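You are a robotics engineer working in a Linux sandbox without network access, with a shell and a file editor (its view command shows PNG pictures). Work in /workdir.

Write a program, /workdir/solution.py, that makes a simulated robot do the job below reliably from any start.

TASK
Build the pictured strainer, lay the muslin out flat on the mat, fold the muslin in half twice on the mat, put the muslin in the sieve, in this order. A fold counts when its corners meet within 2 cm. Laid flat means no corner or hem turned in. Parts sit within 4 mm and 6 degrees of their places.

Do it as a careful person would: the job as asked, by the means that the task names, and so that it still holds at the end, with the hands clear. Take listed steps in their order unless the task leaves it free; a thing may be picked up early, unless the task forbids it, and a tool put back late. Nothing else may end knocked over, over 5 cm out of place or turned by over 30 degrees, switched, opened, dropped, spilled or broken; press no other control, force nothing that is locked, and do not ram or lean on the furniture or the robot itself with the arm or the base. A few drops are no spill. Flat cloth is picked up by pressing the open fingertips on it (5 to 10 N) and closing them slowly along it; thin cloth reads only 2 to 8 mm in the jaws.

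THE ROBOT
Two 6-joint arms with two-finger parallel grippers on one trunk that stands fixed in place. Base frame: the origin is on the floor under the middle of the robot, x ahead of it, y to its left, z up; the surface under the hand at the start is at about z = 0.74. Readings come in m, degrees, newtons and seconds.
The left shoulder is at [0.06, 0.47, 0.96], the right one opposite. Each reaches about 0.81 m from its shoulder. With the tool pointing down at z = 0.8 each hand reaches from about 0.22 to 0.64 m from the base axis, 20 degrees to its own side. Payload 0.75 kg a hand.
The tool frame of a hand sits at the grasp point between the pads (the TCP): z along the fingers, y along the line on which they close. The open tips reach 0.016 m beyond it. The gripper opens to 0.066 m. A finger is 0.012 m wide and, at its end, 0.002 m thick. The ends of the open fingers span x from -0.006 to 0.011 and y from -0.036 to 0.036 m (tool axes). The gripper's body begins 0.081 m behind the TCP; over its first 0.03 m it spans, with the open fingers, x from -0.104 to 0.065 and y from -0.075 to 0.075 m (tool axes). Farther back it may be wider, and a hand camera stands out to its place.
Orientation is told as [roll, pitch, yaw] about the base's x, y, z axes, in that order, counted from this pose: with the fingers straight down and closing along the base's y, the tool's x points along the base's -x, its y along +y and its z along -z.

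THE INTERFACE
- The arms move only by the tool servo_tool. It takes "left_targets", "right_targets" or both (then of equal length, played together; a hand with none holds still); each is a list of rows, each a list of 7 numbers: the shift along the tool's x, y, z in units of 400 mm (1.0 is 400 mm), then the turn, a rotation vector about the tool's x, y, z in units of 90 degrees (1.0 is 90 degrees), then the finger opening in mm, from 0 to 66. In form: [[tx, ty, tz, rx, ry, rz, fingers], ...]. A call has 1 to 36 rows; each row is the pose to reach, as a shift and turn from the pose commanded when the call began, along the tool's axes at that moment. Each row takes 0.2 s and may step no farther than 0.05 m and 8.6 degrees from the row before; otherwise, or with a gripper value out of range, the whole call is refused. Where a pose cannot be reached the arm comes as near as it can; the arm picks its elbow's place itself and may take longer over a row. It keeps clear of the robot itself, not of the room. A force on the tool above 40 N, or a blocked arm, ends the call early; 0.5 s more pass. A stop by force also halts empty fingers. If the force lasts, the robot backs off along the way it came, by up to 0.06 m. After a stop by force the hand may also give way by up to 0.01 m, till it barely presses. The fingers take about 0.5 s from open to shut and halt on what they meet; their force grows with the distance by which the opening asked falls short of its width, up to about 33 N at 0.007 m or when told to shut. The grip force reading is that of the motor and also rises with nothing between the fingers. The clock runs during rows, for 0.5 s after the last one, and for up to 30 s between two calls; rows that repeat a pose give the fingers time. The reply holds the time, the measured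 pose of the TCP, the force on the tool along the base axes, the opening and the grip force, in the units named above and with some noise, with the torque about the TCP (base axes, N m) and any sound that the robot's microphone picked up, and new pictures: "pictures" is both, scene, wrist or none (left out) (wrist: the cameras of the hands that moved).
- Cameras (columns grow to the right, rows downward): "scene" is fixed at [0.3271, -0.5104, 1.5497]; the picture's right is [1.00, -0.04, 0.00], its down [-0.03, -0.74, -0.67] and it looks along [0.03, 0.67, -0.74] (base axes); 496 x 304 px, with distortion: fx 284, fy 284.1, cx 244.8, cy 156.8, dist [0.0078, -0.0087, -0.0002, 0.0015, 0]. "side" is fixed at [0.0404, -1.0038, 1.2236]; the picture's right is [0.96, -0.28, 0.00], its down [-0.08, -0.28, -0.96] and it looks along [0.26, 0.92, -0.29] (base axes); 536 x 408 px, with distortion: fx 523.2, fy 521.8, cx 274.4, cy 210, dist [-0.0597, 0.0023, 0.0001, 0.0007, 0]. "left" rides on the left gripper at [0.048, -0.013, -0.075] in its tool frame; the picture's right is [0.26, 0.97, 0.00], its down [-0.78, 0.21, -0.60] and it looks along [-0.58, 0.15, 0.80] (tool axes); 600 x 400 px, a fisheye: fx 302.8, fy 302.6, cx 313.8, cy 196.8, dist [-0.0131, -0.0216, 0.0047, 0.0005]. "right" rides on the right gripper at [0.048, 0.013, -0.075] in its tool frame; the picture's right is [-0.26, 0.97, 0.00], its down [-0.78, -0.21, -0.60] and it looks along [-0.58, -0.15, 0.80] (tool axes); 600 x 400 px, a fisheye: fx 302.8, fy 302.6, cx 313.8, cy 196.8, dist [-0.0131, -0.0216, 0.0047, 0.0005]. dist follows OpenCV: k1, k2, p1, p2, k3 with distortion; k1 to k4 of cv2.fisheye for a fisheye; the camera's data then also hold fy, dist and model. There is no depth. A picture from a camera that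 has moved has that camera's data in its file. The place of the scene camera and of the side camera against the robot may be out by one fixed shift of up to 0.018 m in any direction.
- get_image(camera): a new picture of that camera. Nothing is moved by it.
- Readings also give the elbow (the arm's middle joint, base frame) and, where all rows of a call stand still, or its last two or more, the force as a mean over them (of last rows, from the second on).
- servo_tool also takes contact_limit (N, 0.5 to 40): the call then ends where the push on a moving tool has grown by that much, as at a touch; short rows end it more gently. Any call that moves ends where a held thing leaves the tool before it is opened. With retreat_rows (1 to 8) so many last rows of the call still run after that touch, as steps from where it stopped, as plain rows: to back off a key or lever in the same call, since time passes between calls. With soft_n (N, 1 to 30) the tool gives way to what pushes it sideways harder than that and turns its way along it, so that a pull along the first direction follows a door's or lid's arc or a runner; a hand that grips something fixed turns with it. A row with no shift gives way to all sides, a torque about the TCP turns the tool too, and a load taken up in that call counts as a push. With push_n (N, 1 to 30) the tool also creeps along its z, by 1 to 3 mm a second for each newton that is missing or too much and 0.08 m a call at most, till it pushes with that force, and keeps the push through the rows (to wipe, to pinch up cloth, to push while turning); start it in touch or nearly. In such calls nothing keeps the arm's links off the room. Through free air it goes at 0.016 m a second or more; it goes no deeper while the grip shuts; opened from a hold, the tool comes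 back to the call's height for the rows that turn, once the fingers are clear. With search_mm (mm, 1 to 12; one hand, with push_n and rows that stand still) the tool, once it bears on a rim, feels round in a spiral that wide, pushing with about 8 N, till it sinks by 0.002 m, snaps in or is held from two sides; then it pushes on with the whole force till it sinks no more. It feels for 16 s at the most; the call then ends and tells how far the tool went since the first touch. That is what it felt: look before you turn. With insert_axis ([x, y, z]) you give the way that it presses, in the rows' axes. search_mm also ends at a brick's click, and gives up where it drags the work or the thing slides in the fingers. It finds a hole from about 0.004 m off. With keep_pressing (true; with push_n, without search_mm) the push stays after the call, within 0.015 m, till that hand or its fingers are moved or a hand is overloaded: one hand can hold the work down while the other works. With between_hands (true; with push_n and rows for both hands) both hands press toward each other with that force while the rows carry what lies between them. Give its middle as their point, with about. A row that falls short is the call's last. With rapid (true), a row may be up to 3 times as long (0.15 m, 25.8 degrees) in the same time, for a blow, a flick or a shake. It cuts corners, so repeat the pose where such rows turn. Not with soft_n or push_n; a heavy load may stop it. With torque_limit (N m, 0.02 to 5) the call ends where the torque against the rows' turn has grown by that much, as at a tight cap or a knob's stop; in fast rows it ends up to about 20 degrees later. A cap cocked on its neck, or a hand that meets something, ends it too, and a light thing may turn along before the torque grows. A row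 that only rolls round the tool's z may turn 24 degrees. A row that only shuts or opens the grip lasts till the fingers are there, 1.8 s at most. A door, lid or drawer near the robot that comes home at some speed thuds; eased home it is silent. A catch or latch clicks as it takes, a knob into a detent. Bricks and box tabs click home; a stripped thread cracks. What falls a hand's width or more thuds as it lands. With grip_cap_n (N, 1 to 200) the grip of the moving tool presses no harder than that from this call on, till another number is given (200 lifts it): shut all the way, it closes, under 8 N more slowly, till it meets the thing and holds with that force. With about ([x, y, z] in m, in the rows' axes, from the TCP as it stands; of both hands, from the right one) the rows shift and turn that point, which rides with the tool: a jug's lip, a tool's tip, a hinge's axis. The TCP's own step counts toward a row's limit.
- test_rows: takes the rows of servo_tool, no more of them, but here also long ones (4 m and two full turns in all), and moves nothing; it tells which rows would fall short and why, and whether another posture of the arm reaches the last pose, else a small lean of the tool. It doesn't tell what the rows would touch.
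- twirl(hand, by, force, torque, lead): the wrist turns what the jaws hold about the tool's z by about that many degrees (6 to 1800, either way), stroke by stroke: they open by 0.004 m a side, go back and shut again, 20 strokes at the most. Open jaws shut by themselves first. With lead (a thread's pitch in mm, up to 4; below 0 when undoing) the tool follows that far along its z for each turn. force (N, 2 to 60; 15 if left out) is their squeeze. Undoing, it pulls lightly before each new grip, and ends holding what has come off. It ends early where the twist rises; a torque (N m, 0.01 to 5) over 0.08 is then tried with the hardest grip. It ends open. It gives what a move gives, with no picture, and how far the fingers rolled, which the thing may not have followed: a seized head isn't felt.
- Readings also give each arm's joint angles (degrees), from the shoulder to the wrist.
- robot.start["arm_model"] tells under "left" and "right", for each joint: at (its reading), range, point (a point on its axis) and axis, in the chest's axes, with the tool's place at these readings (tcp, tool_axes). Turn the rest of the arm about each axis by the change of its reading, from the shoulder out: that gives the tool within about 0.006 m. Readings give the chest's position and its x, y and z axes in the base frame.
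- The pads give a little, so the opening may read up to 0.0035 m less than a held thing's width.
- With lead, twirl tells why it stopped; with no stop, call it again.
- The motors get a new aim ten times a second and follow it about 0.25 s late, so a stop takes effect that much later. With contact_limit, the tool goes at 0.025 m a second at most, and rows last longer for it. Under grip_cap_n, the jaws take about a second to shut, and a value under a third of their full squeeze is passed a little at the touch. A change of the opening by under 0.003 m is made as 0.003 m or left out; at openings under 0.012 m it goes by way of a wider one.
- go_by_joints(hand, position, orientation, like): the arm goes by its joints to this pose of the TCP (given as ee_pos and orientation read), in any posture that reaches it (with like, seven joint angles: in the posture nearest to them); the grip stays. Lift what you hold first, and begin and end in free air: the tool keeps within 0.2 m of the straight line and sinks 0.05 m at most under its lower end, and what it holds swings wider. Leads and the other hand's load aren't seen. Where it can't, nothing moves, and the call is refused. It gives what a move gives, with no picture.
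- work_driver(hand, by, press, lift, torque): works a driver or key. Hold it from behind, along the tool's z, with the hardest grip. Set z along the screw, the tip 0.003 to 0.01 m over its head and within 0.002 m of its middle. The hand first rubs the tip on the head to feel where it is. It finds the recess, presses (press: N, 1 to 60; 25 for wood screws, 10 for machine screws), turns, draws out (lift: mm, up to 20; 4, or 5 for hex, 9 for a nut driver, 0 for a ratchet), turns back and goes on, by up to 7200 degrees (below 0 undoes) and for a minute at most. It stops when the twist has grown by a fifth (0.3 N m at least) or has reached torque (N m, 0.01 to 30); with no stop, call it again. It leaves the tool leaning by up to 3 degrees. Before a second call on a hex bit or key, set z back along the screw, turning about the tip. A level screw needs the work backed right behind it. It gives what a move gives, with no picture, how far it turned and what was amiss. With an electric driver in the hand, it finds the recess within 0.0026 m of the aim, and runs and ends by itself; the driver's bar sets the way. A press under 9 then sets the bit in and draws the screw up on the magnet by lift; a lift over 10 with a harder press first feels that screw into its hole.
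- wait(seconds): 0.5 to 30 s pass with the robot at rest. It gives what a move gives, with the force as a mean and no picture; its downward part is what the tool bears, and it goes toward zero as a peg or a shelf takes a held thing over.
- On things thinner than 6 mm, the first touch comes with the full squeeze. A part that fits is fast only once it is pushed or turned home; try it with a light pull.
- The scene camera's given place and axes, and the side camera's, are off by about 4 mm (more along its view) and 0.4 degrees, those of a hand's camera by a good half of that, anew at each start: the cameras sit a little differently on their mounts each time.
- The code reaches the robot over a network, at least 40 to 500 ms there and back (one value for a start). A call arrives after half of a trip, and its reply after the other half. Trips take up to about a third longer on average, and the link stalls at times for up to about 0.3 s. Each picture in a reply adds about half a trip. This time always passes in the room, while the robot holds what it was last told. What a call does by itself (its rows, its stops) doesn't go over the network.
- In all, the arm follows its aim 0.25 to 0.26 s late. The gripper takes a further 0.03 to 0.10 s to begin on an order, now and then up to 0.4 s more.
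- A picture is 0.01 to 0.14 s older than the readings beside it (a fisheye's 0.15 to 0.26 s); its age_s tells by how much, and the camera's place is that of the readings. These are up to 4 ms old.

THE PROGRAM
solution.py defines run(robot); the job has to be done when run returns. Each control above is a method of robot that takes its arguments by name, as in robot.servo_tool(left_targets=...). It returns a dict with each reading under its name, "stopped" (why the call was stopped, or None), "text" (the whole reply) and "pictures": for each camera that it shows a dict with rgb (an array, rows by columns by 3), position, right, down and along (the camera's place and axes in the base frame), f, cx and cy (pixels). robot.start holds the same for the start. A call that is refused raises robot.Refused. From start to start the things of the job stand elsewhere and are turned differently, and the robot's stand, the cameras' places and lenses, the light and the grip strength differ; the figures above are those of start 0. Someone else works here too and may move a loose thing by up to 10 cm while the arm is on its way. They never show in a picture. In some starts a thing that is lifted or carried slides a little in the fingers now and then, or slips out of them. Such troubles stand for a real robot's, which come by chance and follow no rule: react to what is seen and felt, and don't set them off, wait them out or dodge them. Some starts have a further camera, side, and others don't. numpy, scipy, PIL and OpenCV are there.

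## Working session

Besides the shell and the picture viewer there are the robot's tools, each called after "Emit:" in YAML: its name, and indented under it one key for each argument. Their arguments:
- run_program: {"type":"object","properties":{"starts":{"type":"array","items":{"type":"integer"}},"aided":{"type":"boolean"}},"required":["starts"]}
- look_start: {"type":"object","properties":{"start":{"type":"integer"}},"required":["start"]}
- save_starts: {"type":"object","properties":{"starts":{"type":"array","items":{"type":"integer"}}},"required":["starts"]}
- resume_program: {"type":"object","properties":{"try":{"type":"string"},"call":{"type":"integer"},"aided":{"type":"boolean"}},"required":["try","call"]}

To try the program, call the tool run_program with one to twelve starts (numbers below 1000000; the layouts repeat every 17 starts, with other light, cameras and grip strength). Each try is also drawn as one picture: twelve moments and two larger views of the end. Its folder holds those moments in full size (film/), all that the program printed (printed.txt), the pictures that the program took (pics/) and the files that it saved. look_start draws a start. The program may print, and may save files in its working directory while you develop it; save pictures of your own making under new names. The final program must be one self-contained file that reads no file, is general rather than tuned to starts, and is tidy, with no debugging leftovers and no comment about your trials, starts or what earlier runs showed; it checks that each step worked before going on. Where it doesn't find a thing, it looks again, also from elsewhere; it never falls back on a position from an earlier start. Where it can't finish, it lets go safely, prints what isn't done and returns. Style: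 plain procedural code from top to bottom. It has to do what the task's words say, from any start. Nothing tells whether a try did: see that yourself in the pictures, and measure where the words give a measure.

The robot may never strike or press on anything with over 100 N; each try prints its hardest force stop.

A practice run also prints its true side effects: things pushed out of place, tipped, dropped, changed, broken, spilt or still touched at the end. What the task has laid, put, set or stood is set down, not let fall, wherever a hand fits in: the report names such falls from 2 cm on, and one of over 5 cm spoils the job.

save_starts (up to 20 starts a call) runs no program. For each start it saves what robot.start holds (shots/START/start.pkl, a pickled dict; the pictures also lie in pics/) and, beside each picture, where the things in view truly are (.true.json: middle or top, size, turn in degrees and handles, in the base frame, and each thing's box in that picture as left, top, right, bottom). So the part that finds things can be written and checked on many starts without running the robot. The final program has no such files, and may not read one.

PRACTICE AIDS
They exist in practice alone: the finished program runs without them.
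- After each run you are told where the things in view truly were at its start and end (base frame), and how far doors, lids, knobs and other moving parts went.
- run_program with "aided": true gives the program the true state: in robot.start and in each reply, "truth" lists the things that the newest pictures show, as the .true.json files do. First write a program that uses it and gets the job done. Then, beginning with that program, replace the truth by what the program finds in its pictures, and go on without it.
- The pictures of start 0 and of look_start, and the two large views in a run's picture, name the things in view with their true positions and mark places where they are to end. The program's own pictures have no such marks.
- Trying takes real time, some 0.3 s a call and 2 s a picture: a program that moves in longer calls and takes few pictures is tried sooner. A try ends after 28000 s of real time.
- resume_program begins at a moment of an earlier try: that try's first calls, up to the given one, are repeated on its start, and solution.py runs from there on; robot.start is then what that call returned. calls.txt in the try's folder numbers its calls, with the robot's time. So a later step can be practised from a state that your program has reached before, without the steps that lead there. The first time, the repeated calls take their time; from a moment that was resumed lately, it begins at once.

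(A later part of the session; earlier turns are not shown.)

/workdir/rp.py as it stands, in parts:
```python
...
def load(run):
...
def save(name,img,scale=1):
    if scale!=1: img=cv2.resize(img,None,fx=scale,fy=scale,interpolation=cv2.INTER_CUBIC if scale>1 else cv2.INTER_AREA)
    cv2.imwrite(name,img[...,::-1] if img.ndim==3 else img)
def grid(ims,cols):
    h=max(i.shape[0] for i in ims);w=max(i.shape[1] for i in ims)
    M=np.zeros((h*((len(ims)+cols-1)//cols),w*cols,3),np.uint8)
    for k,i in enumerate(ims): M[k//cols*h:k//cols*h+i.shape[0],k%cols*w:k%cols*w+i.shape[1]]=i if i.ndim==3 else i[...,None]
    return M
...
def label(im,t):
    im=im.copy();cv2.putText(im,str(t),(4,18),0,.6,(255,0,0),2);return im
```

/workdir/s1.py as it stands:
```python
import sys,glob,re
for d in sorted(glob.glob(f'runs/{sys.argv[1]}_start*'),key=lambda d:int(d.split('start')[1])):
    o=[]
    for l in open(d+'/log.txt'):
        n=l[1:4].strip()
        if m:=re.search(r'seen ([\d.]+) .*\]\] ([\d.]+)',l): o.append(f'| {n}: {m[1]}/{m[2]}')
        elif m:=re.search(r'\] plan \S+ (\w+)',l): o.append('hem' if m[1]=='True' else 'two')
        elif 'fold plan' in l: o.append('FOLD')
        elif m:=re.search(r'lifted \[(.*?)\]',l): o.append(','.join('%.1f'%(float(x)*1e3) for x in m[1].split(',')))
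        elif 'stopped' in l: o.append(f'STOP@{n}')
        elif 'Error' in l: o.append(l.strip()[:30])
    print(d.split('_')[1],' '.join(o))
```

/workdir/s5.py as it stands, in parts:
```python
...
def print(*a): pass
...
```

```bash
cd /workdir && python3 s1.py 023; echo; cat s3.py s4.py s5.py | head -80; python3 s3.py 026
```

```text
start0 | 11: 0.20/0.22 1.5 | 23: 0.40/0.38 hem 1.8,1.3 | 38: 0.79/0.76 hem 2.2,1.5 | 52: 0.98/0.92 hem 0.8,2.1 1.5 | 70: 1.01/0.96 FOLD STOP@75 1.5,1.5 | 86: 0.52/0.5 FOLD 1.3 | 97: 0.35/0.35 1.5
start1 | 12: 0.20/0.22 2.0 | 24: 0.41/0.4 two 2.2,1.8 | 37: 1.00/0.93 hem 0.0,1.8 0.0 | 54: 1.00/0.93 hem 0.0,1.4 2.0 | 72: 1.01/0.94 hem 1.8,1.8 | 86: 1.05/0.99 FOLD 1.7,1.8 | 99: 0.51/0.49 FOLD 1.7 | 110: 0.30/0.31 STOP@116 0.0 2.1
start2 | 11: 0.21/0.22 2.0 | 23: 0.39/0.39 two 1.8,1.8 | 38: 0.66/0.63 hem STOP@42 2.0,1.6 | 53: 0.99/0.94 hem 1.8,1.8 | 69: 1.02/0.98 hem 1.7,1.6 | 86: 1.02/0.98 two 1.7,1.6 | 99: 0.59/0.56 hem 0.0,1.6 2.0 | 117: 0.92/0.87
start3 | 12: 0.21/0.22 2.0 | 24: 0.34/0.34 hem STOP@29 0.0,2.4 STOP@37 0.0 | 44: 0.33/0.33 two 1.5,2.0 | 58: 0.38/0.37 two 2.6,1.5 | 71: 0.83/0.76 hem 1.8,1.5 | 86: 0.98/0.91 hem 0.7,2.2 1.8 | 104: 0.97/0.91 hem 1.8,1.8 | 118: 1.05/0.98 FOLD STOP@123 1.5,1.5 | 134: 0.53/0.51 FOLD 1.8 | 145: 0.26/0.25 7.7
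start4 | 10: 0.21/0.22 1.9 | 22: 0.40/0.4 two 1.9,8.4 | 41: 0.48/0.48 hem 0.0,7.8 1.9 | 59: 0.98/0.93 FOLD 1.6,0.0 1.9 | 77: 0.50/0.49 FOLD 1.9 | 88: 0.25/0.26 2.2
start5 | 11: 0.21/0.22 1.9 | 23: 0.31/0.33 two 1.6,1.9 | 36: 0.50/0.48 hem 1.6,2.2 | 49: 1.05/0.99 FOLD 1.6,1.6 | 62: 0.52/0.5 FOLD 1.9 | 73: 0.26/0.27 2.6
start6 | 11: 0.21/0.22 2.2 | 23: 0.37/0.37 two 1.8,2.9 | 37: 0.67/0.63 two 1.8,2.2 | 51: 0.69/0.65 hem 0.7,2.2 1.4 | 68: 0.94/0.9 hem 1.4,1.4 | 83: 1.03/0.98 FOLD 2.2,2.2 | 96: 0.53/0.49 FOLD 1.8 | 107: 0.35/0.34 1.8
start7 | 11: 0.20/0.22 0.4 1.3 | 28: 0.34/0.35 two 1.7,1.5 | 44: 0.37/0.36 two 0.0,0.0 0.0,2.3 | 59: 0.39/0.37 hem 3.6,1.1 | 74: 0.37/0.37 hem 1.3,2.5 | 90: 0.99/0.92 hem 1.5,1.1 | 103: 1.04/0.97 FOLD STOP@108 1.9,1.7 | 119: 0.54/0.52 FOLD 2.7 | 130: 0.26/0.26 8.6
start8 | 11: 0.22/0.22 1.8 | 23: 0.31/0.31 hem 1.8,1.7 | 38: 0.53/0.52 hem 1.8,2.0 | 51: 0.96/0.91 hem 1.3,0.0 1.6 | 71: 1.03/0.97 hem 0.0,1.4 1.8 | 90: 1.04/0.98 FOLD 1.6,1.4 | 103: 0.53/0.5 FOLD 1.8 | 114: 0.35/0.35 1.8
start9 | 11: 0.21/0.22 1.6 | 23: 0.47/0.46 two 1.4,2.3 | 37: 0.57/0.55 hem 0.7,2.3 1.4 | 54: 0.99/0.95 hem 0.7,1.4 1.4 | 73: 1.05/0.99 FOLD 2.1,0.2 1.8 | 91: 0.51/0.49 FOLD 2.3 | 102: 0.26/0.25 2.3
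start10 | 11: 0.21/0.22 2.3 | 23: 0.33/0.35 hem 2.0,2.0 | 38: 0.40/0.39 two 2.0,2.0 | 51: 0.91/0.85 hem 2.3,2.0 | 64: 0.94/0.87 hem 0.0,1.6 0.8 | 79: 0.95/0.87 hem 2.0,1.6 | 93: 1.02/0.95 hem 1.6,1.2 | 107: 1.07/1.0 FOLD 1.6,1.6 | 120: 0.54/0.51 FOLD 1.6 | 131: 0.34/0.33 7.0
start11 | 11: 0.20/0.22 2.0 | 23: 0.38/0.37 hem 1.4,2.5 | 38: 0.65/0.63 hem 1.8,2.2 | 50: 1.01/0.95 hem 1.4,1.3 | 65: 1.06/1.0 FOLD 1.5,1.5 | 78: 0.53/0.5 FOLD 1.8 | 89: 0.35/0.35 2.4

import sys,re,glob,numpy as np
# for spreads that end nearly flat: sides (held-held, held-trail x2, trail-trail), diagonals and heights, when down and when seen
for d in sorted(glob.glob(f'runs/{sys.argv[1]}_start*'),key=lambda d:int(d.split('start')[1])):
    st={}
    for l in open(d+'/log.txt'):
        if 'fold plan' in l: break
        if '] pressed' in l: st.setdefault('p',[]).append('   R' if 'np.float' in l else re.search(r'\((.*?)\)',l)[1].split(', ')[1])
        m=re.search(r'cloth (hanging|down|seen).*?(\[\[.*?\]\]) ([\d.]+)',l)
        if not m: continue
        st[m[1]]=np.array(eval(m[2]))
        if m[1]=='seen':
            if float(m[3])>.88 and 'hanging' in st:
                k=max(range(4),key=lambda k:st['hanging'][k,2]+st['hanging'][(k+1)%4,2]);o=[]
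                for t in('hanging','down','seen'):
                    c=np.roll(st[t],-k,0);D=lambda i,j:round(1e3*np.linalg.norm((c[i]-c[j])))
                    o.append(f"hh {D(0,1)} ht {D(1,2)},{D(0,3)} tt {D(2,3)}"+(f" d {D(0,2)},{D(1,3)} z {((c[:,2]-.744)*1e3).round().astype(int).tolist()}" if t!='hanging' else ''))
                print(d.split('_')[1][5:],l[1:4],m[3],'k',k,' | '.join(o),','.join(x[3:] for x in st['p']))
            st={}
import sys,re,glob,numpy as np
for run in sys.argv[1:]:
  for d in sorted(glob.glob(f'runs/{run}_start*'),key=lambda d:int(d.split('start')[1])):
    o=[]
    for l in open(d+'/log.txt'):
        if 'fold plan' in l: break
        m=re.search(r'cloth seen.*?(\[\[.*?\]\]) ([\d.]+)',l)
        if m and float(m[2])>.9:
            c=np.array(eval(m[1]));D=lambda i,j:round(1e3*np.linalg.norm((c[i]-c[j])))
            o.append(f"{l[1:4].strip()}:{m[2]} {D(0,2)}/{D(1,3)}")
    print(d.split('/')[1],' | '.join(o))
exec(open('rp.py').read())
import re
print_=print
def print(*a): pass
for d in sorted(glob.glob(f'runs/{sys.argv[1]}_start*'),key=lambda d:int(d.split('start')[1])):
    s,L=load(d);hang=None;sty=[]
    for l in open(d+'/log.txt'):
        if 'fold plan' in l: break
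        if '] pressed' in l: sty.append('R' if 'np.float' in l else re.search(r'\((.*?)\)',l)[1].split(', ')[1][3:])
        m=re.search(r'cloth (hanging|down|seen).*?(\[\[.*?\]\]) ([\d.]+)',l)
        if not m: continue
        c=np.array(eval(m[2]))
        if m[1]=='hanging': hang=c
        elif m[1]=='down': down=c
        else:
            call=int(l[1:4])
            if float(m[3])>.88 and hang is not None:
                w=pickle.load(open(sorted(f for f in glob.glob(d+'/ck_*.pkl') if int(f[-7:-4])<=call)[-1],'rb'))
                r=L[call-1][2];take_readings(w,r);vs=[make_view(w,h,r['pictures'][h]) for h in r['pictures']]
                for v in vs: observe(w,v,'mat',mat_shape)
                cl=find_cloth(w,vs);ideal,gaps=corner_gaps(cl);mid=ideal.mean(0);o=[]
                for k in range(4):
                    j=np.linalg.norm(ideal-c[k,:2],axis=1).argmin();u=unit(ideal[j]-mid)
                    o.append(f"{k}{'H' if hang[k,2]>np.median(hang[:,2]) else 't'} in{(0.1697-(c[k,:2]-mid)@u)*1e3:3.0f} s{cross2(u,c[k,:2]-mid)*1e3:3.0f} z{c[k,2]*1e3-744:3.0f}({down[k,2]*1e3-744:2.0f}) g{gaps[j]*1e3:3.0f}")
                print_(f"{d.split('start')[1]:>2} {call:3d}",' | '.join(o),','.join(sty))
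            hang=None;sty=[]
0  96 0.96 k 0 hh 228 ht 207,208 tt 221 | hh 224 ht 236,226 tt 227 d 328,317 z [10, 2, 1, 19] | hh 234 ht 234,226 tt 226 d 333,317 z [6, 1, 1, 19] 21,21
2  86 0.97 k 0 hh 208 ht 221,211 tt 234 | hh 203 ht 203,236 tt 240 d 325,296 z [5, 11, 12, 1] | hh 227 ht 214,242 tt 240 d 334,318 z [4, 1, 11, 1] 21,21,28
2 115 0.98 k 2 hh 217 ht 204,205 tt 223 | hh 210 ht 242,219 tt 230 d 341,294 z [17, 6, 1, 1] | hh 220 ht 242,221 tt 232 d 347,298 z [9, 0, 1, 1] 21,21
3 121 0.92 k 2 hh 230 ht 216,186 tt 220 | hh 213 ht 218,194 tt 225 d 298,302 z [1, 16, 12, 0] | hh 235 ht 226,207 tt 227 d 314,318 z [1, 1, 12, 1] 48,21
3 148 0.98 k 0 hh 226 ht 207,238 tt 236 | hh 219 ht 224,220 tt 235 d 333,301 z [20, 8, 2, 12] | hh 227 ht 227,235 tt 236 d 344,309 z [10, 1, 1, 12] 21,21
4  97 0.94 k 0 hh 228 ht 228,228 tt 209 | hh 216 ht 238,233 tt 222 d 339,300 z [7, 38, 1, 19] | hh 239 ht 241,230 tt 222 d 340,316 z [5, 18, 1, 19] 21,21
4 126 0.98 k 0 hh 219 ht 217,216 tt 228 | hh 209 ht 245,231 tt 233 d 333,315 z [14, 9, 1, 19] | hh 240 ht 243,235 tt 233 d 347,325 z [5, 1, 1, 17] 21,21
5  55 0.98 k 3 hh 229 ht 218,226 tt 223 | hh 218 ht 213,235 tt 225 d 301,328 z [9, 13, 16, 1] | hh 242 ht 226,245 tt 229 d 316,348 z [8, 4, 16, 1] 21,21
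6 107 0.98 k 1 hh 225 ht 231,205 tt 234 | hh 218 ht 241,229 tt 240 d 324,332 z [11, 13, 2, 1] | hh 238 ht 245,232 tt 240 d 333,341 z [12, 7, 1, 1] 21,21
7 143 0.96 k 3 hh 227 ht 204,222 tt 212 | hh 223 ht 225,222 tt 206 d 310,310 z [5, 13, -1, -4] | hh 237 ht 242,226 tt 207 d 316,328 z [1, 5, -1, -4] 21,21
8  52 0.94 k 3 hh 210 ht 192,231 tt 222 | hh 209 ht 232,237 tt 232 d 323,320 z [11, 0, 9, 6] | hh 228 ht 232,245 tt 228 d 325,334 z [8, 1, 9, 6] 21,48
9 101 0.97 k 0 hh 217 ht 239,198 tt 219 | hh 205 ht 233,221 tt 232 d 317,312 z [3, 15, 5, 8] | hh 218 ht 242,228 tt 232 d 325,325 z [1, 11, 5, 8] 21,21,28
10 121 0.91 k 3 hh 190 ht 156,219 tt 226 | hh 192 ht 197,244 tt 229 d 307,298 z [14, 0, 9, 1] | hh 198 ht 201,246 tt 229 d 311,304 z [5, 1, 9, 1] 48,21
```

```bash
cd /workdir && diff src_023/63_pinch.py src/63_pinch.py; ls src_023; ls runs | tail -40
```

```text
8,9c8,9
< SCOOP, WIDE_SCOOP, RIDGE = (-0.007, 0.021, 0.021), (-0.009, 0.035, 0.035), (0.006, 0.048, 0.027)
< PINCH_PUSH, HEM_INSET = 7.0, 0.008
---
> SCOOP, WIDE_SCOOP, RIDGE = (-0.007, 0.021, 0.021), (-0.009, 0.028, 0.028), (0.006, 0.048, 0.027)
> PINCH_PUSH, HEM_INSET = 6.0, 0.008
20a21,34
> def closing_pose(grasp, opening):
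>     """The tool's pose at this opening (mm). A scoop leans over as it closes, which keeps the outer finger down."""
>     outer, inner, meet = grasp["style"]
>     wide, way = opening_for(grasp), grasp["way"]
>     roll = np.interp(opening, [13.0, wide], [grasp["lean"], min(grasp["lean"], 0.08)])
>     R = rot(np.cross(way, UP) * roll) @ grasp["axes"]
>     outer_tip = grasp["edge"] + (meet + (outer - meet) * opening / wide) * way + UP * 0.002 * np.sin(roll)
>     return at_tip(R, outer_tip + np.sign(R[:, 1] @ way) * R[:, 1] * opening / 2000)
> 
> 
> def with_poses(grasp):
>     return dict(grasp, pose=closing_pose(grasp, opening_for(grasp)), held=closing_pose(grasp, 0.0))
> 
> 
23c37
<     outer, inner, meet = style
---
>     outer, inner, _ = style
26c40
<     tilt = 0.0 if outer > 0 else 0.06 if (on_mat_by(w, edge + outer * way) > 0) == (spot[2] > MAT_TOP) else 0.03
---
>     level = (on_mat_by(w, edge + outer * way) > 0) == (spot[2] > MAT_TOP)
28,32c42,48
<     for option in (level_pose(w, hand, spot, bearing(way) + flip) for flip in (-np.pi / 2, np.pi / 2)):
<         if option is not None:
<             T = at_tip(rot(np.cross(way, UP) * tilt) @ option[1][:3, :3], tip_of(option[1]))
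<             found.append({"cost": option[0], "pose": T, "way": way, "style": style,
<                           "held": shifted(T, (meet - (outer + inner) / 2) * way)})
---
>     for cost, T in filter(None, (level_pose(w, hand, spot, bearing(way) + flip) for flip in (-np.pi / 2, np.pi / 2))):
>         for lean in (0.0,) if outer > 0 else (0.3, 0.22, 0.14, 0.06) if level else (0.03,):
>             grasp = with_poses({"axes": T[:3, :3], "edge": np.r_[edge[:2], tip_of(T)[2] - 0.001], "way": way,
>                                 "style": style, "lean": lean, "cost": cost + (outer < 0) * 3 * (0.3 - lean)})
>             if fits(w, hand, grasp["held"], 0.006) and fits(w, hand, raised(grasp["held"], 0.025), 0.006):
>                 found.append(grasp)
>                 break
60,62c76
<     style = WIDE_SCOOP if outer < 0 else (outer - 0.007, inner + 0.007, meet)
<     return dict(grasp, style=style, pose=shifted(grasp["pose"], (style[0] + style[1] - outer - inner) / 2 * grasp["way"]),
<                 held=shifted(grasp["held"], (style[2] - meet) * grasp["way"]))
---
>     return with_poses(dict(grasp, style=WIDE_SCOOP if outer < 0 else (outer - 0.007, inner + 0.007, meet)))
78c92
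<     goals, grips = {}, {}
---
>     goals, grips, forces = {}, {}, {}
80,81c94
<         wide = opening_for(grasp)
<         grips[hand] = [*np.linspace(wide, 13.0, 6), 0.0, 0.0, 0.0]
---
>         grips[hand] = [*np.linspace(opening_for(grasp), 13.0, 7)[1:], 13.0, 13.0, 0.0, 0.0, 0.0]
83,84c96,98
<         goals[hand] = [raised(between(grasp["pose"], grasp["held"], 1 - grip / wide), sunk) for grip in grips[hand][1:7]]
<     if not move_hands(w, goals, step=0.012, grip=grips, force=PINCH_PUSH):
---
>         goals[hand] = [raised(closing_pose(grasp, grip), sunk) for grip in grips[hand][:8] + [4.0, 0.0]]
>         forces[hand] = PINCH_PUSH * (0.6 * (grasp["lean"] > 0.1) * grasp["way"] - UP)
>     if not move_hands(w, goals, step=0.03, grip={hand: own + [0.0] * 2 for hand, own in grips.items()}, forces=forces):
94,95c108,109
< def pinch(w, grasps):
<     """Take the muslin with these grasps, widening those that come up empty; tell whether all hands hold it."""
---
> def come_over(w, poses, grips):
>     """Bring these hands down to just above their poses, with the other one out of the way."""
97c111
<         if hand not in grasps:
---
>         if hand not in poses and np.linalg.norm(miss_of(w, hand, park(w, hand))) > 0.03:
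99,101c113,120
<     travel(w, {hand: raised(grasp["pose"], 0.09) for hand, grasp in grasps.items()},
<            {hand: [raised(grasp["pose"], 0.014)] for hand, grasp in grasps.items()},
<            grip={hand: [opening_for(grasp)] for hand, grasp in grasps.items()}, learn=True)
---
>     travel(w, {hand: raised(T, 0.08) for hand, T in poses.items()}, {hand: [raised(T, 0.014)] for hand, T in poses.items()},
>            grip=grips, learn=True)
> 
> 
> def pinch(w, grasps):
>     """Take the muslin with these grasps, widening those that come up empty; tell whether all hands hold it."""
>     come_over(w, {hand: grasp["pose"] for hand, grasp in grasps.items()},
>               {hand: [opening_for(grasp)] for hand, grasp in grasps.items()})
132c151
<     for goals, options in (({hand: [T] for hand, T in ends.items()}, {"step": 0.008, "force": force}),
---
>     for goals, options in (({hand: [T] for hand, T in ends.items()}, {"step": 0.008, "forces": dict.fromkeys(ends, -force * UP)}),
10_geom.py
20_arm.py
30_vision.py
35_filter.py
40_space.py
45_map.py
60_cloth.py
63_pinch.py
65_handle.py
70_fold.py
015_start3
015_start4
015_start5
015_start6
015_start7
015_start8
015_start9
016_start3
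017_start3
018_start3
019_start3
020_start3
021_start3
022_start3
023_start0
023_start1
023_start10
023_start11
023_start2
023_start3
023_start4
023_start5
023_start6
023_start7
023_start8
023_start9
024_start3
025_start3
026_start0
026_start1
026_start10
026_start11
026_start2
026_start3
026_start4
026_start5
026_start6
026_start7
026_start8
026_start9
```

```bash
cd /workdir && cat > s6.py <<'E'
import sys,re,glob,numpy as np
def resid(c):
    # best square of side .24 through the corners: per-corner inward shortfall (after aligning on the two best)
    z=(c[:,0]+1j*c[:,1]); best=None
    sgn=1 if ((z[1]-z[0]).conjugate()*(z[2]-z[1])).imag>0 else -1
    m=.1697*(1j*sgn)**np.arange(4); wt=np.ones(4)
    for _ in range(20):
        zc=(wt*z).sum()/wt.sum(); mc=(wt*m).sum()/wt.sum(); r=(wt*(z-zc)*(m-mc).conjugate()).sum(); r/=abs(r)
        e=z-zc-r*(m-mc); wt=1/np.maximum(abs(e),.003)
    return abs(e)*1e3
for d in sorted(glob.glob(f'runs/{sys.argv[1]}_start*'),key=lambda d:int(d.split('start')[1])):
    for l in open(d+'/log.txt'):
        if 'fold plan' in l: break
        if 'strokes' in l: print('    ',l.strip()[:170])
        m=re.search(r'cloth (seen|smoothed).*?(\[\[.*?\]\]) ([\d.]+)',l)
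        if m and float(m[3])>.9:
            c=np.array(eval(m[2])); print(d.split('start')[1],l[1:4],m[1][:4],m[3],'err',resid(c).round().astype(int).tolist(),'z',(c[:,2]*1e3-744).round().astype(int).tolist())
E
python3 s6.py 026 | sed 's/array//g'
```

```text
0  96 seen 0.96 err [3, 5, 3, 18] z [6, 1, 1, 19]
     [ 96 308.1] strokes [('left', ([0.26, 0.08]), np.float64(0.1)), ('right', ([ 0.34, -0.15]), np.float64(0.2)), ('left', ([0.5 , 0.15]), np.float64(0.0)), ('
0 100 smoo 0.97 err [1, 3, 0, 19] z [3, 1, 1, 18]
0 105 smoo 0.96 err [3, 9, 8, 21] z [3, 1, 1, 16]
0 110 smoo 0.97 err [2, 1, 2, 15] z [3, 1, 0, 15]
0 111 seen 0.97 err [2, 1, 2, 15] z [3, 1, 0, 15]
2  86 seen 0.97 err [2, 23, 6, 1] z [4, 1, 11, 1]
     [ 86 258.6] strokes [('right', ([ 0.25, -0.02]), np.float64(0.1)), ('left', ([0.33, 0.21]), np.float64(0.2)), ('right', ([ 0.48, -0.1 ]), np.float64(0.0)),
2  90 smoo 0.99 err [3, 27, 1, 2] z [3, 1, 12, 1]
2  95 smoo 0.98 err [5, 23, 5, 3] z [3, 1, 11, 2]
2 100 smoo 0.97 err [4, 31, 1, 2] z [3, 1, 11, 5]
2 101 seen 0.97 err [4, 31, 1, 2] z [3, 1, 11, 5]
2 115 seen 0.98 err [7, 24, 1, 21] z [1, 1, 9, 0]
     [115 354.4] strokes [('right', ([ 0.23, -0.04]), np.float64(0.1)), ('left', ([0.32, 0.19]), np.float64(0.2)), ('right', ([ 0.46, -0.12]), np.float64(0.0)),
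2 119 smoo 0.99 err [7, 27, 1, 19] z [1, 1, 9, 1]
2 124 smoo 0.97 err [1, 25, 0, 50] z [-3, 1, 9, 3]
2 129 smoo 0.97 err [1, 24, 0, 50] z [-3, 1, 9, 3]
2 130 seen 0.97 err [1, 24, 0, 50] z [-3, 1, 9, 3]
3 121 seen 0.92 err [13, 20, 15, 3] z [12, 1, 1, 1]
     [121 323.3] strokes [('right', ([ 0.29, -0.06]), np.float64(0.1)), ('left', ([0.35, 0.18]), np.float64(0.2)), ('right', ([ 0.53, -0.11]), np.float64(0.0)),
3 126 smoo 0.95 err [4, 18, 11, 6] z [10, 1, 1, 11]
3 131 smoo 0.96 err [2, 17, 2, 7] z [11, 3, 1, 1]
3 132 seen 0.96 err [2, 17, 2, 7] z [11, 3, 1, 1]
3 148 seen 0.98 err [2, 22, 2, 9] z [10, 1, 1, 12]
4  97 seen 0.94 err [0, 2, 1, 22] z [5, 18, 1, 19]
     [ 97 289.8] strokes [('right', ([ 0.28, -0.02]), np.float64(0.1)), ('left', ([0.34, 0.21]), np.float64(0.4)), ('right', ([ 0.51, -0.09]), np.float64(0.0)),
4 102 smoo 0.95 err [1, 4, 1, 11] z [3, 16, 1, 5]
4 107 smoo 0.95 err [1, 4, 2, 12] z [4, 16, 1, 5]
4 112 smoo 0.95 err [2, 0, 2, 10] z [4, 9, 1, 5]
4 113 seen 0.95 err [2, 0, 2, 10] z [4, 9, 1, 5]
4 126 seen 0.98 err [3, 2, 5, 13] z [5, 1, 1, 17]
5  55 seen 0.98 err [3, 23, 7, 1] z [4, 16, 1, 8]
     [ 55 173.9] strokes [('left', ([0.25, 0.09]), np.float64(0.1)), ('right', ([ 0.31, -0.15]), np.float64(0.2)), ('left', ([0.48, 0.15]), np.float64(0.0)), ('
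5  59 smoo 0.97 err [1, 1, 2, 2] z [4, 15, 1, 8]
5  64 smoo 0.96 err [4, 10, 5, 2] z [6, 15, 1, 8]
5  69 smoo 0.97 err [2, 3, 3, 2] z [7, 16, 1, 6]
5  70 seen 0.97 err [2, 3, 3, 2] z [7, 16, 1, 6]
6 107 seen 0.98 err [1, 8, 3, 2] z [1, 12, 7, 1]
     [107 317.5] strokes [('left', ([0.23, 0.15]), np.float64(0.1)), ('right', ([ 0.25, -0.09]), np.float64(0.2)), ('left', ([0.47, 0.17]), np.float64(0.0)), ('
6 112 smoo 0.98 err [3, 7, 3, 3] z [1, 13, 6, -2]
6 116 smoo 0.98 err [5, 8, 6, 1] z [1, 12, 5, 2]
6 121 smoo 0.99 err [4, 5, 3, 1] z [-1, 14, 5, 2]
6 122 seen 0.99 err [4, 5, 3, 1] z [-1, 14, 5, 2]
7 143 seen 0.96 err [1, 24, 12, 7] z [5, -1, -4, 1]
8  52 seen 0.94 err [5, 12, 3, 9] z [1, 9, 6, 8]
     [ 52 166.5] strokes [('left', ([0.27, 0.15]), np.float64(0.2)), ('right', ([ 0.27, -0.09]), np.float64(0.2)), ('left', ([0.51, 0.15]), np.float64(0.0)), ('
8  57 smoo 0.94 err [4, 12, 3, 10] z [1, 9, 7, 8]
8  61 smoo 0.95 err [4, 1, 6, 4] z [2, 8, 7, 8]
8  66 smoo 0.96 err [2, 2, 8, 2] z [-3, 7, 7, 8]
8  67 seen 0.96 err [2, 2, 8, 2] z [-3, 7, 7, 8]
9 101 seen 0.97 err [14, 10, 2, 8] z [1, 11, 5, 8]
     [101 309.1] strokes [('right', ([ 0.29, -0.06]), np.float64(0.1)), ('left', ([0.33, 0.18]), np.float64(0.3)), ('right', ([ 0.53, -0.1 ]), np.float64(0.0)),
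9 106 smoo 0.94 err [21, 11, 2, 15] z [1, 11, 5, 3]
9 110 smoo 0.96 err [21, 4, 2, 7] z [1, 10, 4, -3]
9 115 smoo 0.97 err [1, 7, 3, 10] z [1, 10, 6, 1]
9 116 seen 0.97 err [1, 7, 3, 10] z [1, 10, 6, 1]
10 121 seen 0.91 err [36, 21, 2, 17] z [1, 9, 1, 5]
```

```bash
cd /workdir && cat > s7.py <<'E'
import sys,re,glob,numpy as np
for run in sys.argv[1:]:
  for d in sorted(glob.glob(f'runs/{run}_start*'),key=lambda d:int(d.split('start')[1])):
    S=[];n=0;last=None
    for l in open(d+'/log.txt'):
        m=re.search(r'cloth (seen|down|pinched|end|hanging).*?(\[\[.*?\]\]) ([\d.]+)',l)
        if 'fold plan' in l:
            n+=1
            if n==1: S.append(('flat',last,''))
        if m:
            last=np.array(eval(m[2]))
            if n: S.append((m[1]+str(n),last,m[3]))
    if n<2: continue
    c=[s[1] for s in S if s[0]=='seen1'][0]
    # frame of strip: u along the strip toward the end that stays
    k=0 if np.linalg.norm(c[0]-c[1])<.1 else 1
    A,B=[k,(k+1)%4],[(k+2)%4,(k+3)%4]
    f=[s[1] for s in S if s[0]=='seen2']
    if not f: continue
    f=f[0]
    if np.linalg.norm((f-c)[A],axis=1).sum()>np.linalg.norm((f-c)[B],axis=1).sum(): A,B=B,A
    A=sorted(A,key=lambda i:c[i,2]);B=sorted(B,key=lambda i:c[i,2])
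    o=c[A].mean(0);u=o-c[B].mean(0);u[2]=0;u/=np.linalg.norm(u);v=np.cross([0,0,1],u)
    hang=[s[1] for s in S if s[0]=='hanging1'][0]; 
    if v@(c.mean(0)-hang.mean(0))>0: v=-v
    print(d.split('/')[1],'stay',A,'move',B,'(u outward along strip, v toward the open side)')
    for t,c2,op in S:
        if t in('seen1','down2','seen2') : print('   ',t,op,[tuple(np.round([(c2[i]-o)@u*1e3,(c2[i]-o)@v*1e3,c2[i,2]*1e3-744]).astype(int).tolist()) for i in A+B], 'spread %.0f'%(1e3*np.linalg.norm(c2[:,None]-c2[None],axis=2).max()))
E
python3 s7.py 023 026
```

```text
023_start0 stay [1, 0] move [2, 3] (u outward along strip, v toward the open side)
    seen1 0.5 [(3, 1, 1), (-3, -1, 3), (-238, 0, 7), (-233, 0, 10)] spread 242
    down2 0.34 [(3, 1, 1), (-6, 2, 3), (-189, 24, 1), (-13, 1, 12)] spread 194
    seen2 0.35 [(3, 1, 1), (-6, 2, 3), (-190, 25, 1), (-12, -2, 12)] spread 195
    down2 0.32 [(-352, -226, 7), (-276, -287, -3), (-482, -270, 1), (-337, -229, 39)] spread 206
023_start1 stay [0, 3] move [1, 2] (u outward along strip, v toward the open side)
    seen1 0.49 [(2, 0, 1), (-2, 0, 2), (-223, -4, 3), (-241, 4, 15)] spread 244
    down2 0.29 [(2, 0, 1), (-16, 1, 2), (-142, 23, 16), (1, -21, 13)] spread 151
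    seen2 0.31 [(2, 0, 1), (-16, 1, 2), (-145, 23, 12), (4, -15, 1)] spread 155
    down2 0.31 [(-408, -159, 1), (-337, -235, 7), (-528, -188, 24), (-341, -188, 28)] spread 197
023_start3 stay [0, 3] move [1, 2] (u outward along strip, v toward the open side)
    seen1 0.51 [(-1, -2, 8), (1, 2, 10), (-225, -7, 1), (-241, 7, 10)] spread 242
    down2 0.24 [(-2, -2, 9), (-9, 6, 6), (-15, -16, 16), (1, -7, 36)] spread 34
    seen2 0.25 [(-1, -2, 7), (-9, 6, 7), (-15, -15, 16), (21, -8, 22)] spread 38
    down2 0.26 [(-467, -97, 10), (-401, -195, 6), (-473, -121, 19), (-404, -134, -3)] spread 118
023_start4 stay [3, 0] move [1, 2] (u outward along strip, v toward the open side)
    seen1 0.49 [(-8, 1, 3), (8, -1, 8), (-221, -5, 0), (-237, 5, 10)] spread 245
    down2 0.25 [(-9, 1, 2), (8, -2, 9), (-25, -7, 18), (-6, -3, 27)] spread 34
    seen2 0.26 [(-9, 1, 1), (9, -1, 7), (-17, -5, 18), (8, -1, 16)] spread 29
    down2 0.2 [(-452, -18, 1), (-434, -14, 4), (-446, -45, 8), (-442, -2, 13)] spread 43
023_start5 stay [2, 1] move [3, 0] (u outward along strip, v toward the open side)
    seen1 0.5 [(6, 1, 1), (-6, -1, 5), (-229, -5, 5), (-239, 5, 9)] spread 245
    down2 0.25 [(6, 1, 1), (-3, 3, 5), (-6, -4, 10), (4, 0, 30)] spread 29
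    seen2 0.27 [(6, 1, 1), (-3, 3, 2), (-6, -1, 4), (19, 3, 3)] spread 26
    down2 0.22 [(246, -231, 1), (244, -237, 3), (241, -238, 5), (258, -237, 2)] spread 17
023_start6 stay [3, 0] move [2, 1] (u outward along strip, v toward the open side)
    seen1 0.49 [(5, 0, 1), (-5, 0, 3), (-241, 3, 1), (-244, -3, 3)] spread 249
    down2 0.34 [(5, 0, 1), (-6, 0, 3), (-152, 43, 7), (-23, -11, 30)] spread 163
    seen2 0.34 [(5, 0, 1), (-5, 0, 3), (-152, 44, 6), (-2, -5, 8)] spread 163
    down2 0.32 [(-354, -190, 36), (-322, -277, 1), (-511, -93, 21), (-324, -197, 16)] spread 264
023_start7 stay [0, 1] move [2, 3] (u outward along strip, v toward the open side)
    seen1 0.52 [(12, 4, 3), (-12, -4, 3), (-241, -14, 1), (-228, 14, 1)] spread 253
    down2 0.26 [(13, 6, 2), (-12, -4, 1), (-16, -25, 12), (10, 2, 15)] spread 44
    seen2 0.26 [(13, 5, 2), (-12, -4, 2), (-1, -29, 19), (11, 6, 12)] spread 40
    down2 0.23 [(198, -99, 1), (178, -127, 1), (196, -135, 24), (204, -108, 9)] spread 43
023_start8 stay [2, 1] move [3, 0] (u outward along strip, v toward the open side)
    seen1 0.5 [(4, 7, 9), (-4, -7, 22), (-238, 1, 1), (-237, -1, 5)] spread 242
    down2 0.32 [(3, 6, 11), (0, -4, 17), (-161, 33, 12), (-6, -4, 12)] spread 167
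    seen2 0.35 [(3, 6, 11), (0, -6, 18), (-172, 32, 1), (-13, 3, 12)] spread 178
    down2 0.38 [(-390, -179, 23), (-258, -264, -3), (-518, -258, 32), (-350, -164, 12)] spread 262
023_start9 stay [0, 1] move [3, 2] (u outward along strip, v toward the open side)
    seen1 0.49 [(3, 1, 3), (-3, -1, 8), (-227, -7, 0), (-223, 7, 4)] spread 230
    down2 0.25 [(3, 1, 2), (-2, -1, 8), (-38, -19, 14), (-14, -1, 16)] spread 48
    seen2 0.25 [(4, 2, 2), (-1, -1, 6), (-20, -13, 20), (-5, 0, 11)] spread 34
    down2 0.22 [(237, -58, 2), (241, -59, 9), (209, -65, 20), (225, -53, 11)] spread 34
023_start10 stay [0, 3] move [2, 1] (u outward along strip, v toward the open side)
    seen1 0.51 [(1, 0, 1), (-1, 0, 7), (-240, 7, 1), (-232, -7, 3)] spread 241
    down2 0.33 [(1, 0, 1), (-4, 1, 8), (-14, -10, 26), (-171, 13, 10)] spread 173
    seen2 0.33 [(1, 0, 1), (-5, 1, 8), (-6, -11, 12), (-171, 13, 9)] spread 172
    down2 0.26 [(-413, -189, 31), (-368, -181, -3), (-390, -194, 3), (-528, -122, 4)] spread 170
023_start11 stay [2, 1] move [0, 3] (u outward along strip, v toward the open side)
    seen1 0.5 [(-5, 0, 9), (5, 0, 17), (-234, 9, 4), (-221, -9, 15)] spread 239
    down2 0.34 [(-6, 0, 9), (2, 0, 21), (-14, -4, 23), (-166, 5, 2)] spread 169
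    seen2 0.35 [(-5, 0, 9), (3, 0, 19), (-13, -2, 13), (-166, 5, 2)] spread 170
    down2 0.34 [(-395, -92, 10), (-328, -210, 21), (-349, -144, 39), (-499, -115, 0)] spread 196
026_start0 stay [3, 0] move [1, 2] (u outward along strip, v toward the open side)
    seen1 0.51 [(0, -2, 0), (0, 2, 14), (-237, 0, 2), (-243, 0, 3)] spread 243
    down2 0.32 [(0, -3, 0), (-5, 5, 12), (-48, -38, 8), (-140, 41, 1)] spread 147
    seen2 0.32 [(1, -4, 0), (-5, 6, 13), (-46, -43, 12), (-139, 41, 1)] spread 146
    down2 0.3 [(-368, -251, 8), (-305, -241, -3), (-309, -259, 5), (-507, -268, 1)] spread 204
026_start5 stay [0, 1] move [3, 2] (u outward along strip, v toward the open side)
    seen1 0.5 [(2, 3, 1), (-2, -3, 17), (-239, -1, 0), (-240, 1, 1)] spread 242
    down2 0.33 [(2, 4, 1), (-3, -5, 19), (-164, 33, 3), (-11, -1, 26)] spread 169
    seen2 0.33 [(2, 4, 1), (-2, -3, 17), (-164, 32, 3), (-2, -1, 21)] spread 169
    down2 0.27 [(274, -256, 1), (254, -333, 4), (158, -248, 0), (291, -312, 30)] spread 150
026_start7 stay [1, 0] move [3, 2] (u outward along strip, v toward the open side)
    seen1 0.5 [(-8, -8, 4), (8, 8, 5), (-223, 6, 1), (-239, -6, 7)] spread 248
    down2 0.34 [(-8, -8, 2), (9, 7, 7), (-7, -8, 25), (-143, 40, 1)] spread 156
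    seen2 0.35 [(-8, -8, 2), (8, 7, 9), (6, -7, 19), (-143, 40, 1)] spread 157
    down2 0.24 [(-419, -128, 5), (-353, -89, 1), (-406, -106, 0), (-436, -111, 1)] spread 86
026_start8 stay [0, 1] move [3, 2] (u outward along strip, v toward the open side)
    seen1 0.49 [(8, -1, 1), (-8, 1, 17), (-237, 0, 1), (-236, 0, 11)] spread 245
    down2 0.25 [(9, -2, 1), (-1, 2, 16), (-4, 5, 25), (2, 2, 30)] spread 30
    seen2 0.26 [(9, -1, 1), (7, 3, 5), (5, 4, 16), (14, 7, 3)] spread 17
    down2 0.25 [(-405, -168, 1), (-378, -176, 9), (-392, -154, 12), (-366, -168, 1)] spread 39
026_start9 stay [0, 3] move [2, 1] (u outward along strip, v toward the open side)
    seen1 0.53 [(8, -10, 2), (-8, 10, 10), (-244, -1, 1), (-224, 1, 11)] spread 252
    down2 0.27 [(9, -9, 3), (-8, 10, 9), (-10, 2, 28), (-3, 3, 5)] spread 33
    seen2 0.27 [(9, -9, 3), (-8, 10, 9), (-3, 7, 21), (-4, 5, 4)] spread 27
    down2 0.22 [(-385, -63, 1), (-416, -70, 0), (-386, -54, 23), (-390, -52, 5)] spread 41
```

```bash
cd /workdir && cat rp.py m1.py m2.py m3.py | head -120; cat shots/0/pics/*scene.true.json | python3 -c "
import json,sys
for t in json.load(sys.stdin): print(t)" | cut -c1-260
```

```text
"""load the library and logged runs offline"""
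import glob, pickle, os, sys
exec(''.join(open(f).read() for f in sorted(glob.glob('/workdir/src/[1-8]*.py'))))
np.set_printoptions(precision=4,suppress=True,linewidth=190)
def load(run):
    if not os.path.isdir(run): run=glob.glob(f'/workdir/runs/{run}*')[0]
    s,L=pickle.load(open(run+'/log.pkl','rb'))
    files={c:sorted(glob.glob(f'{run}/pics/*_{c}.png')) for c in('left','right','scene','side')}
    need={c:sum(c in r.get('pictures',{}) for r in [s]+[l[2] for l in L]) for c in files}
    files={c:f[len(f)-need[c]:] for c,f in files.items()}
    for r in [s]+[l[2] for l in L]:
        for c,p in r.get('pictures',{}).items():
            p['file']=files[c].pop(0);p['rgb']=cv2.imread(p['file'])[...,::-1].copy()
    return s,L
class Replay:
    class Refused(Exception): pass
    class End(BaseException): pass
    def __init__(s,run,upto=None): s.start,s.L=load(run);s.k=0;s.upto=upto or len(s.L)
    def __getattr__(s,name):
        def call(**k):
            if s.k>=s.upto: raise s.End('end')
            n,kk,r=s.L[s.k]
            if n!=name: raise s.End(f'diverged at {s.k}: {name} vs {n}')
            s.k+=1
            if 'refused' in r: raise s.Refused(r['refused'])
            return r
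        return call
def mmdeg(v): return np.r_[v[:3]*1e3,np.degrees(v[3:])].round(2)
def save(name,img,scale=1):
    if scale!=1: img=cv2.resize(img,None,fx=scale,fy=scale,interpolation=cv2.INTER_CUBIC if scale>1 else cv2.INTER_AREA)
    cv2.imwrite(name,img[...,::-1] if img.ndim==3 else img)
def grid(ims,cols):
    h=max(i.shape[0] for i in ims);w=max(i.shape[1] for i in ims)
    M=np.zeros((h*((len(ims)+cols-1)//cols),w*cols,3),np.uint8)
    for k,i in enumerate(ims): M[k//cols*h:k//cols*h+i.shape[0],k%cols*w:k%cols*w+i.shape[1]]=i if i.ndim==3 else i[...,None]
    return M
def draw(view,T,E,im=None,col=(255,0,0),sc=1):
    im=cv2.resize(view['rgb'],None,fx=sc,fy=sc,interpolation=cv2.INTER_CUBIC) if im is None else im
    for u in project(view,apply(T,E[:,:3])): cv2.circle(im,tuple(int(round((v+.5)*sc-.5)) for v in u),1 if sc>1.5 else 0,col,-1)
    return im
def label(im,t):
    im=im.copy();cv2.putText(im,str(t),(4,18),0,.6,(255,0,0),2);return im
from rp import *
s,L=load('005');w=new_world(Replay('005'))
tr={t['name']:t for t in s['truth'] if 'centre' in t}
HOLES=np.array([[x,y,0] for x in(-.106,.106) for y in(-.06,.06)])
shapes={'strainer base':lambda e:np.vstack([silhouette(rectangle(.122,.085,0,BLUER),.016,e)]+[circle(h,.0065,BRIGHTER,10) for h in HOLES]),
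'mat':lambda e:silhouette(rectangle(.15,.15,0,BLUER,.01),.004,e),
'sieve':lambda e:silhouette(rectangle(.088,.088,0,-GREENER),.034,e)}
for n in shapes: assume(w,n,upright(*tr[n]['centre'][:2],tr[n]['foot_top_z'][1],np.radians(tr[n]['yaw'])))
V=[]
for n,k,r in L:
    if n=='get_image':
        v=make_view(w,'left',r['pictures']['left']);V.append(v)
        if len(sys.argv)>1:
            p=r['pictures']['left'];l,_,rr=np.linalg.svd(np.c_[p['right'],p['down'],p['along']])
            v['q']=solve_joints(w['left'],pose(l@rr,p['position'])@inv(w['left']['mount']),v['q'])
        for name in shapes: observe(w,v,name,shapes[name])
    else: take_readings(w,r)
print(w['state'][12],np.sqrt(w['doubt'][12,12]),np.degrees(w['state'][:6]),mmdeg(w['state'][6:12]));sd=np.sqrt(np.diag(w['doubt']));print(np.degrees(sd[:6]),mmdeg(sd[6:12]))
for n in shapes: print(n,tr[n]['centre'],np.radians(tr[n]['yaw']))
for v in V: v['camera']=camera_pose(w,v)
del w['robot'];pickle.dump((w,V,tr),open('m1.pkl','wb'))
from rp import *
w,V,tr=pickle.load(open('m1.pkl','rb'))
def ortho(v,To,half,res):
    X,Y=np.meshgrid(np.arange(-half[0],half[0],res),np.arange(half[1],-half[1],-res));uv=pixels(v,apply(To,np.stack([X,Y,0*X],-1)))
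    return sample(v['rgb'],uv,cv2.INTER_CUBIC)
sh=place_of(w,'strainer base')[:3,3]-[.317,.357,.756]
t=tr['tin hopper'];To=upright(*(np.array(t['centre'])+sh)[:2],.806,np.radians(t['yaw']))
save('v/a.png',grid([ortho(V[k],To,(.135,.11),.0003) for k in (5,6,8,9)],2))
from rp import *
w,V,tr=pickle.load(open('m1.pkl','rb'))
def crop(v,P,half=45,sc=5):
    u=pixels(v,np.array(P)).astype(int);im=np.pad(v['rgb'],((half,half),(half,half),(0,0)))[u[1]:u[1]+2*half,u[0]:u[0]+2*half]
    return cv2.resize(im,None,fx=sc,fy=sc,interpolation=cv2.INTER_CUBIC)
sh=np.array([.0115,.004,0])
ims=[crop(V[k],[.545,.677,.85]+sh) for k in (5,9,11,13)]+[crop(V[k],[.492,.589,.79]+sh) for k in (10,14)]+[crop(V[14],[.571,.547,.77]+sh,60,3.75),crop(V[14],[.535,.66,.86]+sh)]+[crop(V[k],[.545,.677,.77]+sh) for k in (10,14)]+[crop(V[7],[.335,.545,.806]+sh),crop(V[15],[.46,.4,.77]+sh)]
save('v/a.png',grid(ims,4))
time_s
things
```

View /workdir/start0/pics/000_scene.png

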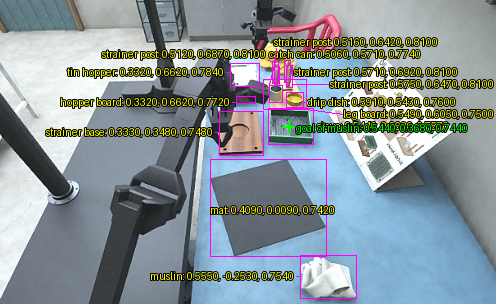

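```bash
cd /workdir && cat > q1.py <<'E'
from rp import *
w,V,tr=pickle.load(open('m1.pkl','rb'))
for k,v in enumerate(V): print(k,v['camera'][:3,3],v['camera'][:3,2])
save('v/a.png',grid([label(V[k]['rgb'],k) for k in (0,5,7,9,10,11,13,14,15)],3))
import json
for t in json.load(open(glob.glob('shots/0/pics/*scene.true.json')[0]))['things']: print({k:v for k,v in t.items() if k!='box'})
E
python3 q1.py | cut -c1-250
```

```text
0 [0.3019 0.3443 1.0404] [ 0.3973  0.1594 -0.9037]
1 [0.2119 0.3933 0.9925] [ 0.6073 -0.3594 -0.7085]
2 [0.2418 0.326  1.0057] [ 0.3828  0.4124 -0.8267]
3 [0.2017 0.2601 0.9426] [ 0.7367  0.3617 -0.5713]
4 [0.3625 0.4285 0.9746] [ 0.1214 -0.0978 -0.9878]
5 [0.3438 0.6311 1.0595] [ 0.2756  0.1737 -0.9454]
6 [0.3546 0.4806 1.0146] [-0.0773  0.8016 -0.5929]
7 [0.2712 0.3986 0.9614] [ 0.2641  0.9127 -0.3119]
8 [0.3888 0.5594 1.0058] [ 0.0092  0.5879 -0.8089]
9 [0.3312 0.6373 1.0881] [ 0.1424 -0.2255 -0.9638]
10 [0.4087 0.5804 1.0197] [ 0.589   0.1619 -0.7918]
11 [0.4328 0.4508 0.9934] [ 0.3194  0.7425 -0.5887]
12 [0.4331 0.6803 1.0159] [ 0.3945 -0.4011 -0.8267]
13 [0.2656 0.5835 0.9703] [ 0.9073  0.14   -0.3965]
14 [0.4955 0.5362 0.9757] [ 0.591   0.16   -0.7906]
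15 [0.4532 0.3541 1.0007] [ 0.6098  0.1502 -0.7782]
16 [0.3365 0.3498 0.9624] [ 0.8905  0.1047 -0.4429]
17 [0.4844 0.4385 1.0029] [ 0.4204 -0.4046 -0.8122]
{'name': 'strainer base', 'centre': [0.333, 0.348, 0.748], 'size': [0.244, 0.17, 0.016], 'yaw': -89.0, 'tilt': 0, 'foot_top_z': [0.74, 0.756]}
{'name': 'drip dish', 'centre': [0.591, 0.543, 0.76], 'size': [0.078, 0.078, 0.024], 'yaw': -85.0, 'tilt': 0, 'foot_top_z': [0.748, 0.772]}
{'name': 'catch can', 'centre': [0.506, 0.571, 0.774], 'size': [0.056, 0.056, 0.052], 'yaw': -85.0, 'tilt': 0, 'foot_top_z': [0.748, 0.8]}
{'name': 'strainer post', 'centre': [0.512, 0.687, 0.81], 'size': [0.018, 0.018, 0.122], 'yaw': -85.0, 'tilt': 0, 'foot_top_z': [0.749, 0.871]}
{'name': 'strainer post', 'centre': [0.516, 0.642, 0.81], 'size': [0.018, 0.018, 0.122], 'yaw': -85.0, 'tilt': 0, 'foot_top_z': [0.749, 0.871]}
{'name': 'strainer post', 'centre': [0.571, 0.692, 0.81], 'size': [0.018, 0.018, 0.122], 'yaw': -85.0, 'tilt': 0, 'foot_top_z': [0.749, 0.871]}
{'name': 'strainer post', 'centre': [0.575, 0.647, 0.81], 'size': [0.018, 0.018, 0.122], 'yaw': -85.0, 'tilt': 0, 'foot_top_z': [0.749, 0.871]}
{'name': 'tin hopper', 'centre': [0.332, 0.662, 0.784], 'size': [0.24, 0.192, 0.064], 'yaw': -89.0, 'tilt': 0, 'foot_top_z': [0.752, 0.816]}
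{'name': 'sieve', 'centre': [0.544, 0.368, 0.757], 'size': [0.176, 0.176, 0.034], 'yaw': -97.0, 'tilt': 0, 'foot_top_z': [0.74, 0.774]}
{'name': 'muslin', 'centre': [0.555, -0.253, 0.754], 'corners': [[0.624, -0.298, 0.751], [0.629, -0.221, 0.741], [0.499, -0.207, 0.741], [0.484, -0.272, 0.753]], 'top_z': 0.789, 'own_corners': [[0.544, -0.183, 0.741], [0.49, -0.228, 0.741], [0.584, -
{'name': 'mat', 'top': [0.409, 0.009, 0.744], 'size': [0.3, 0.3], 'yaw': -74.0}
{'name': 'sieve', 'top': [0.544, 0.368, 0.744], 'size': [0.158, 0.158], 'yaw': -97.0}
{'name': 'mat', 'centre': [0.409, 0.009, 0.742], 'size': [0.3, 0.3, 0.004], 'yaw': -74.0, 'tilt': 0, 'foot_top_z': [0.74, 0.744]}
{'name': 'hopper board', 'centre': [0.332, 0.662, 0.772], 'size': [0.22, 0.19, 0.064], 'yaw': -89.0, 'tilt': 0, 'foot_top_z': [0.74, 0.804]}
{'name': 'leg board', 'centre': [0.549, 0.605, 0.75], 'size': [0.23, 0.16, 0.02], 'yaw': -85.0, 'tilt': 0, 'foot_top_z': [0.74, 0.76]}
```

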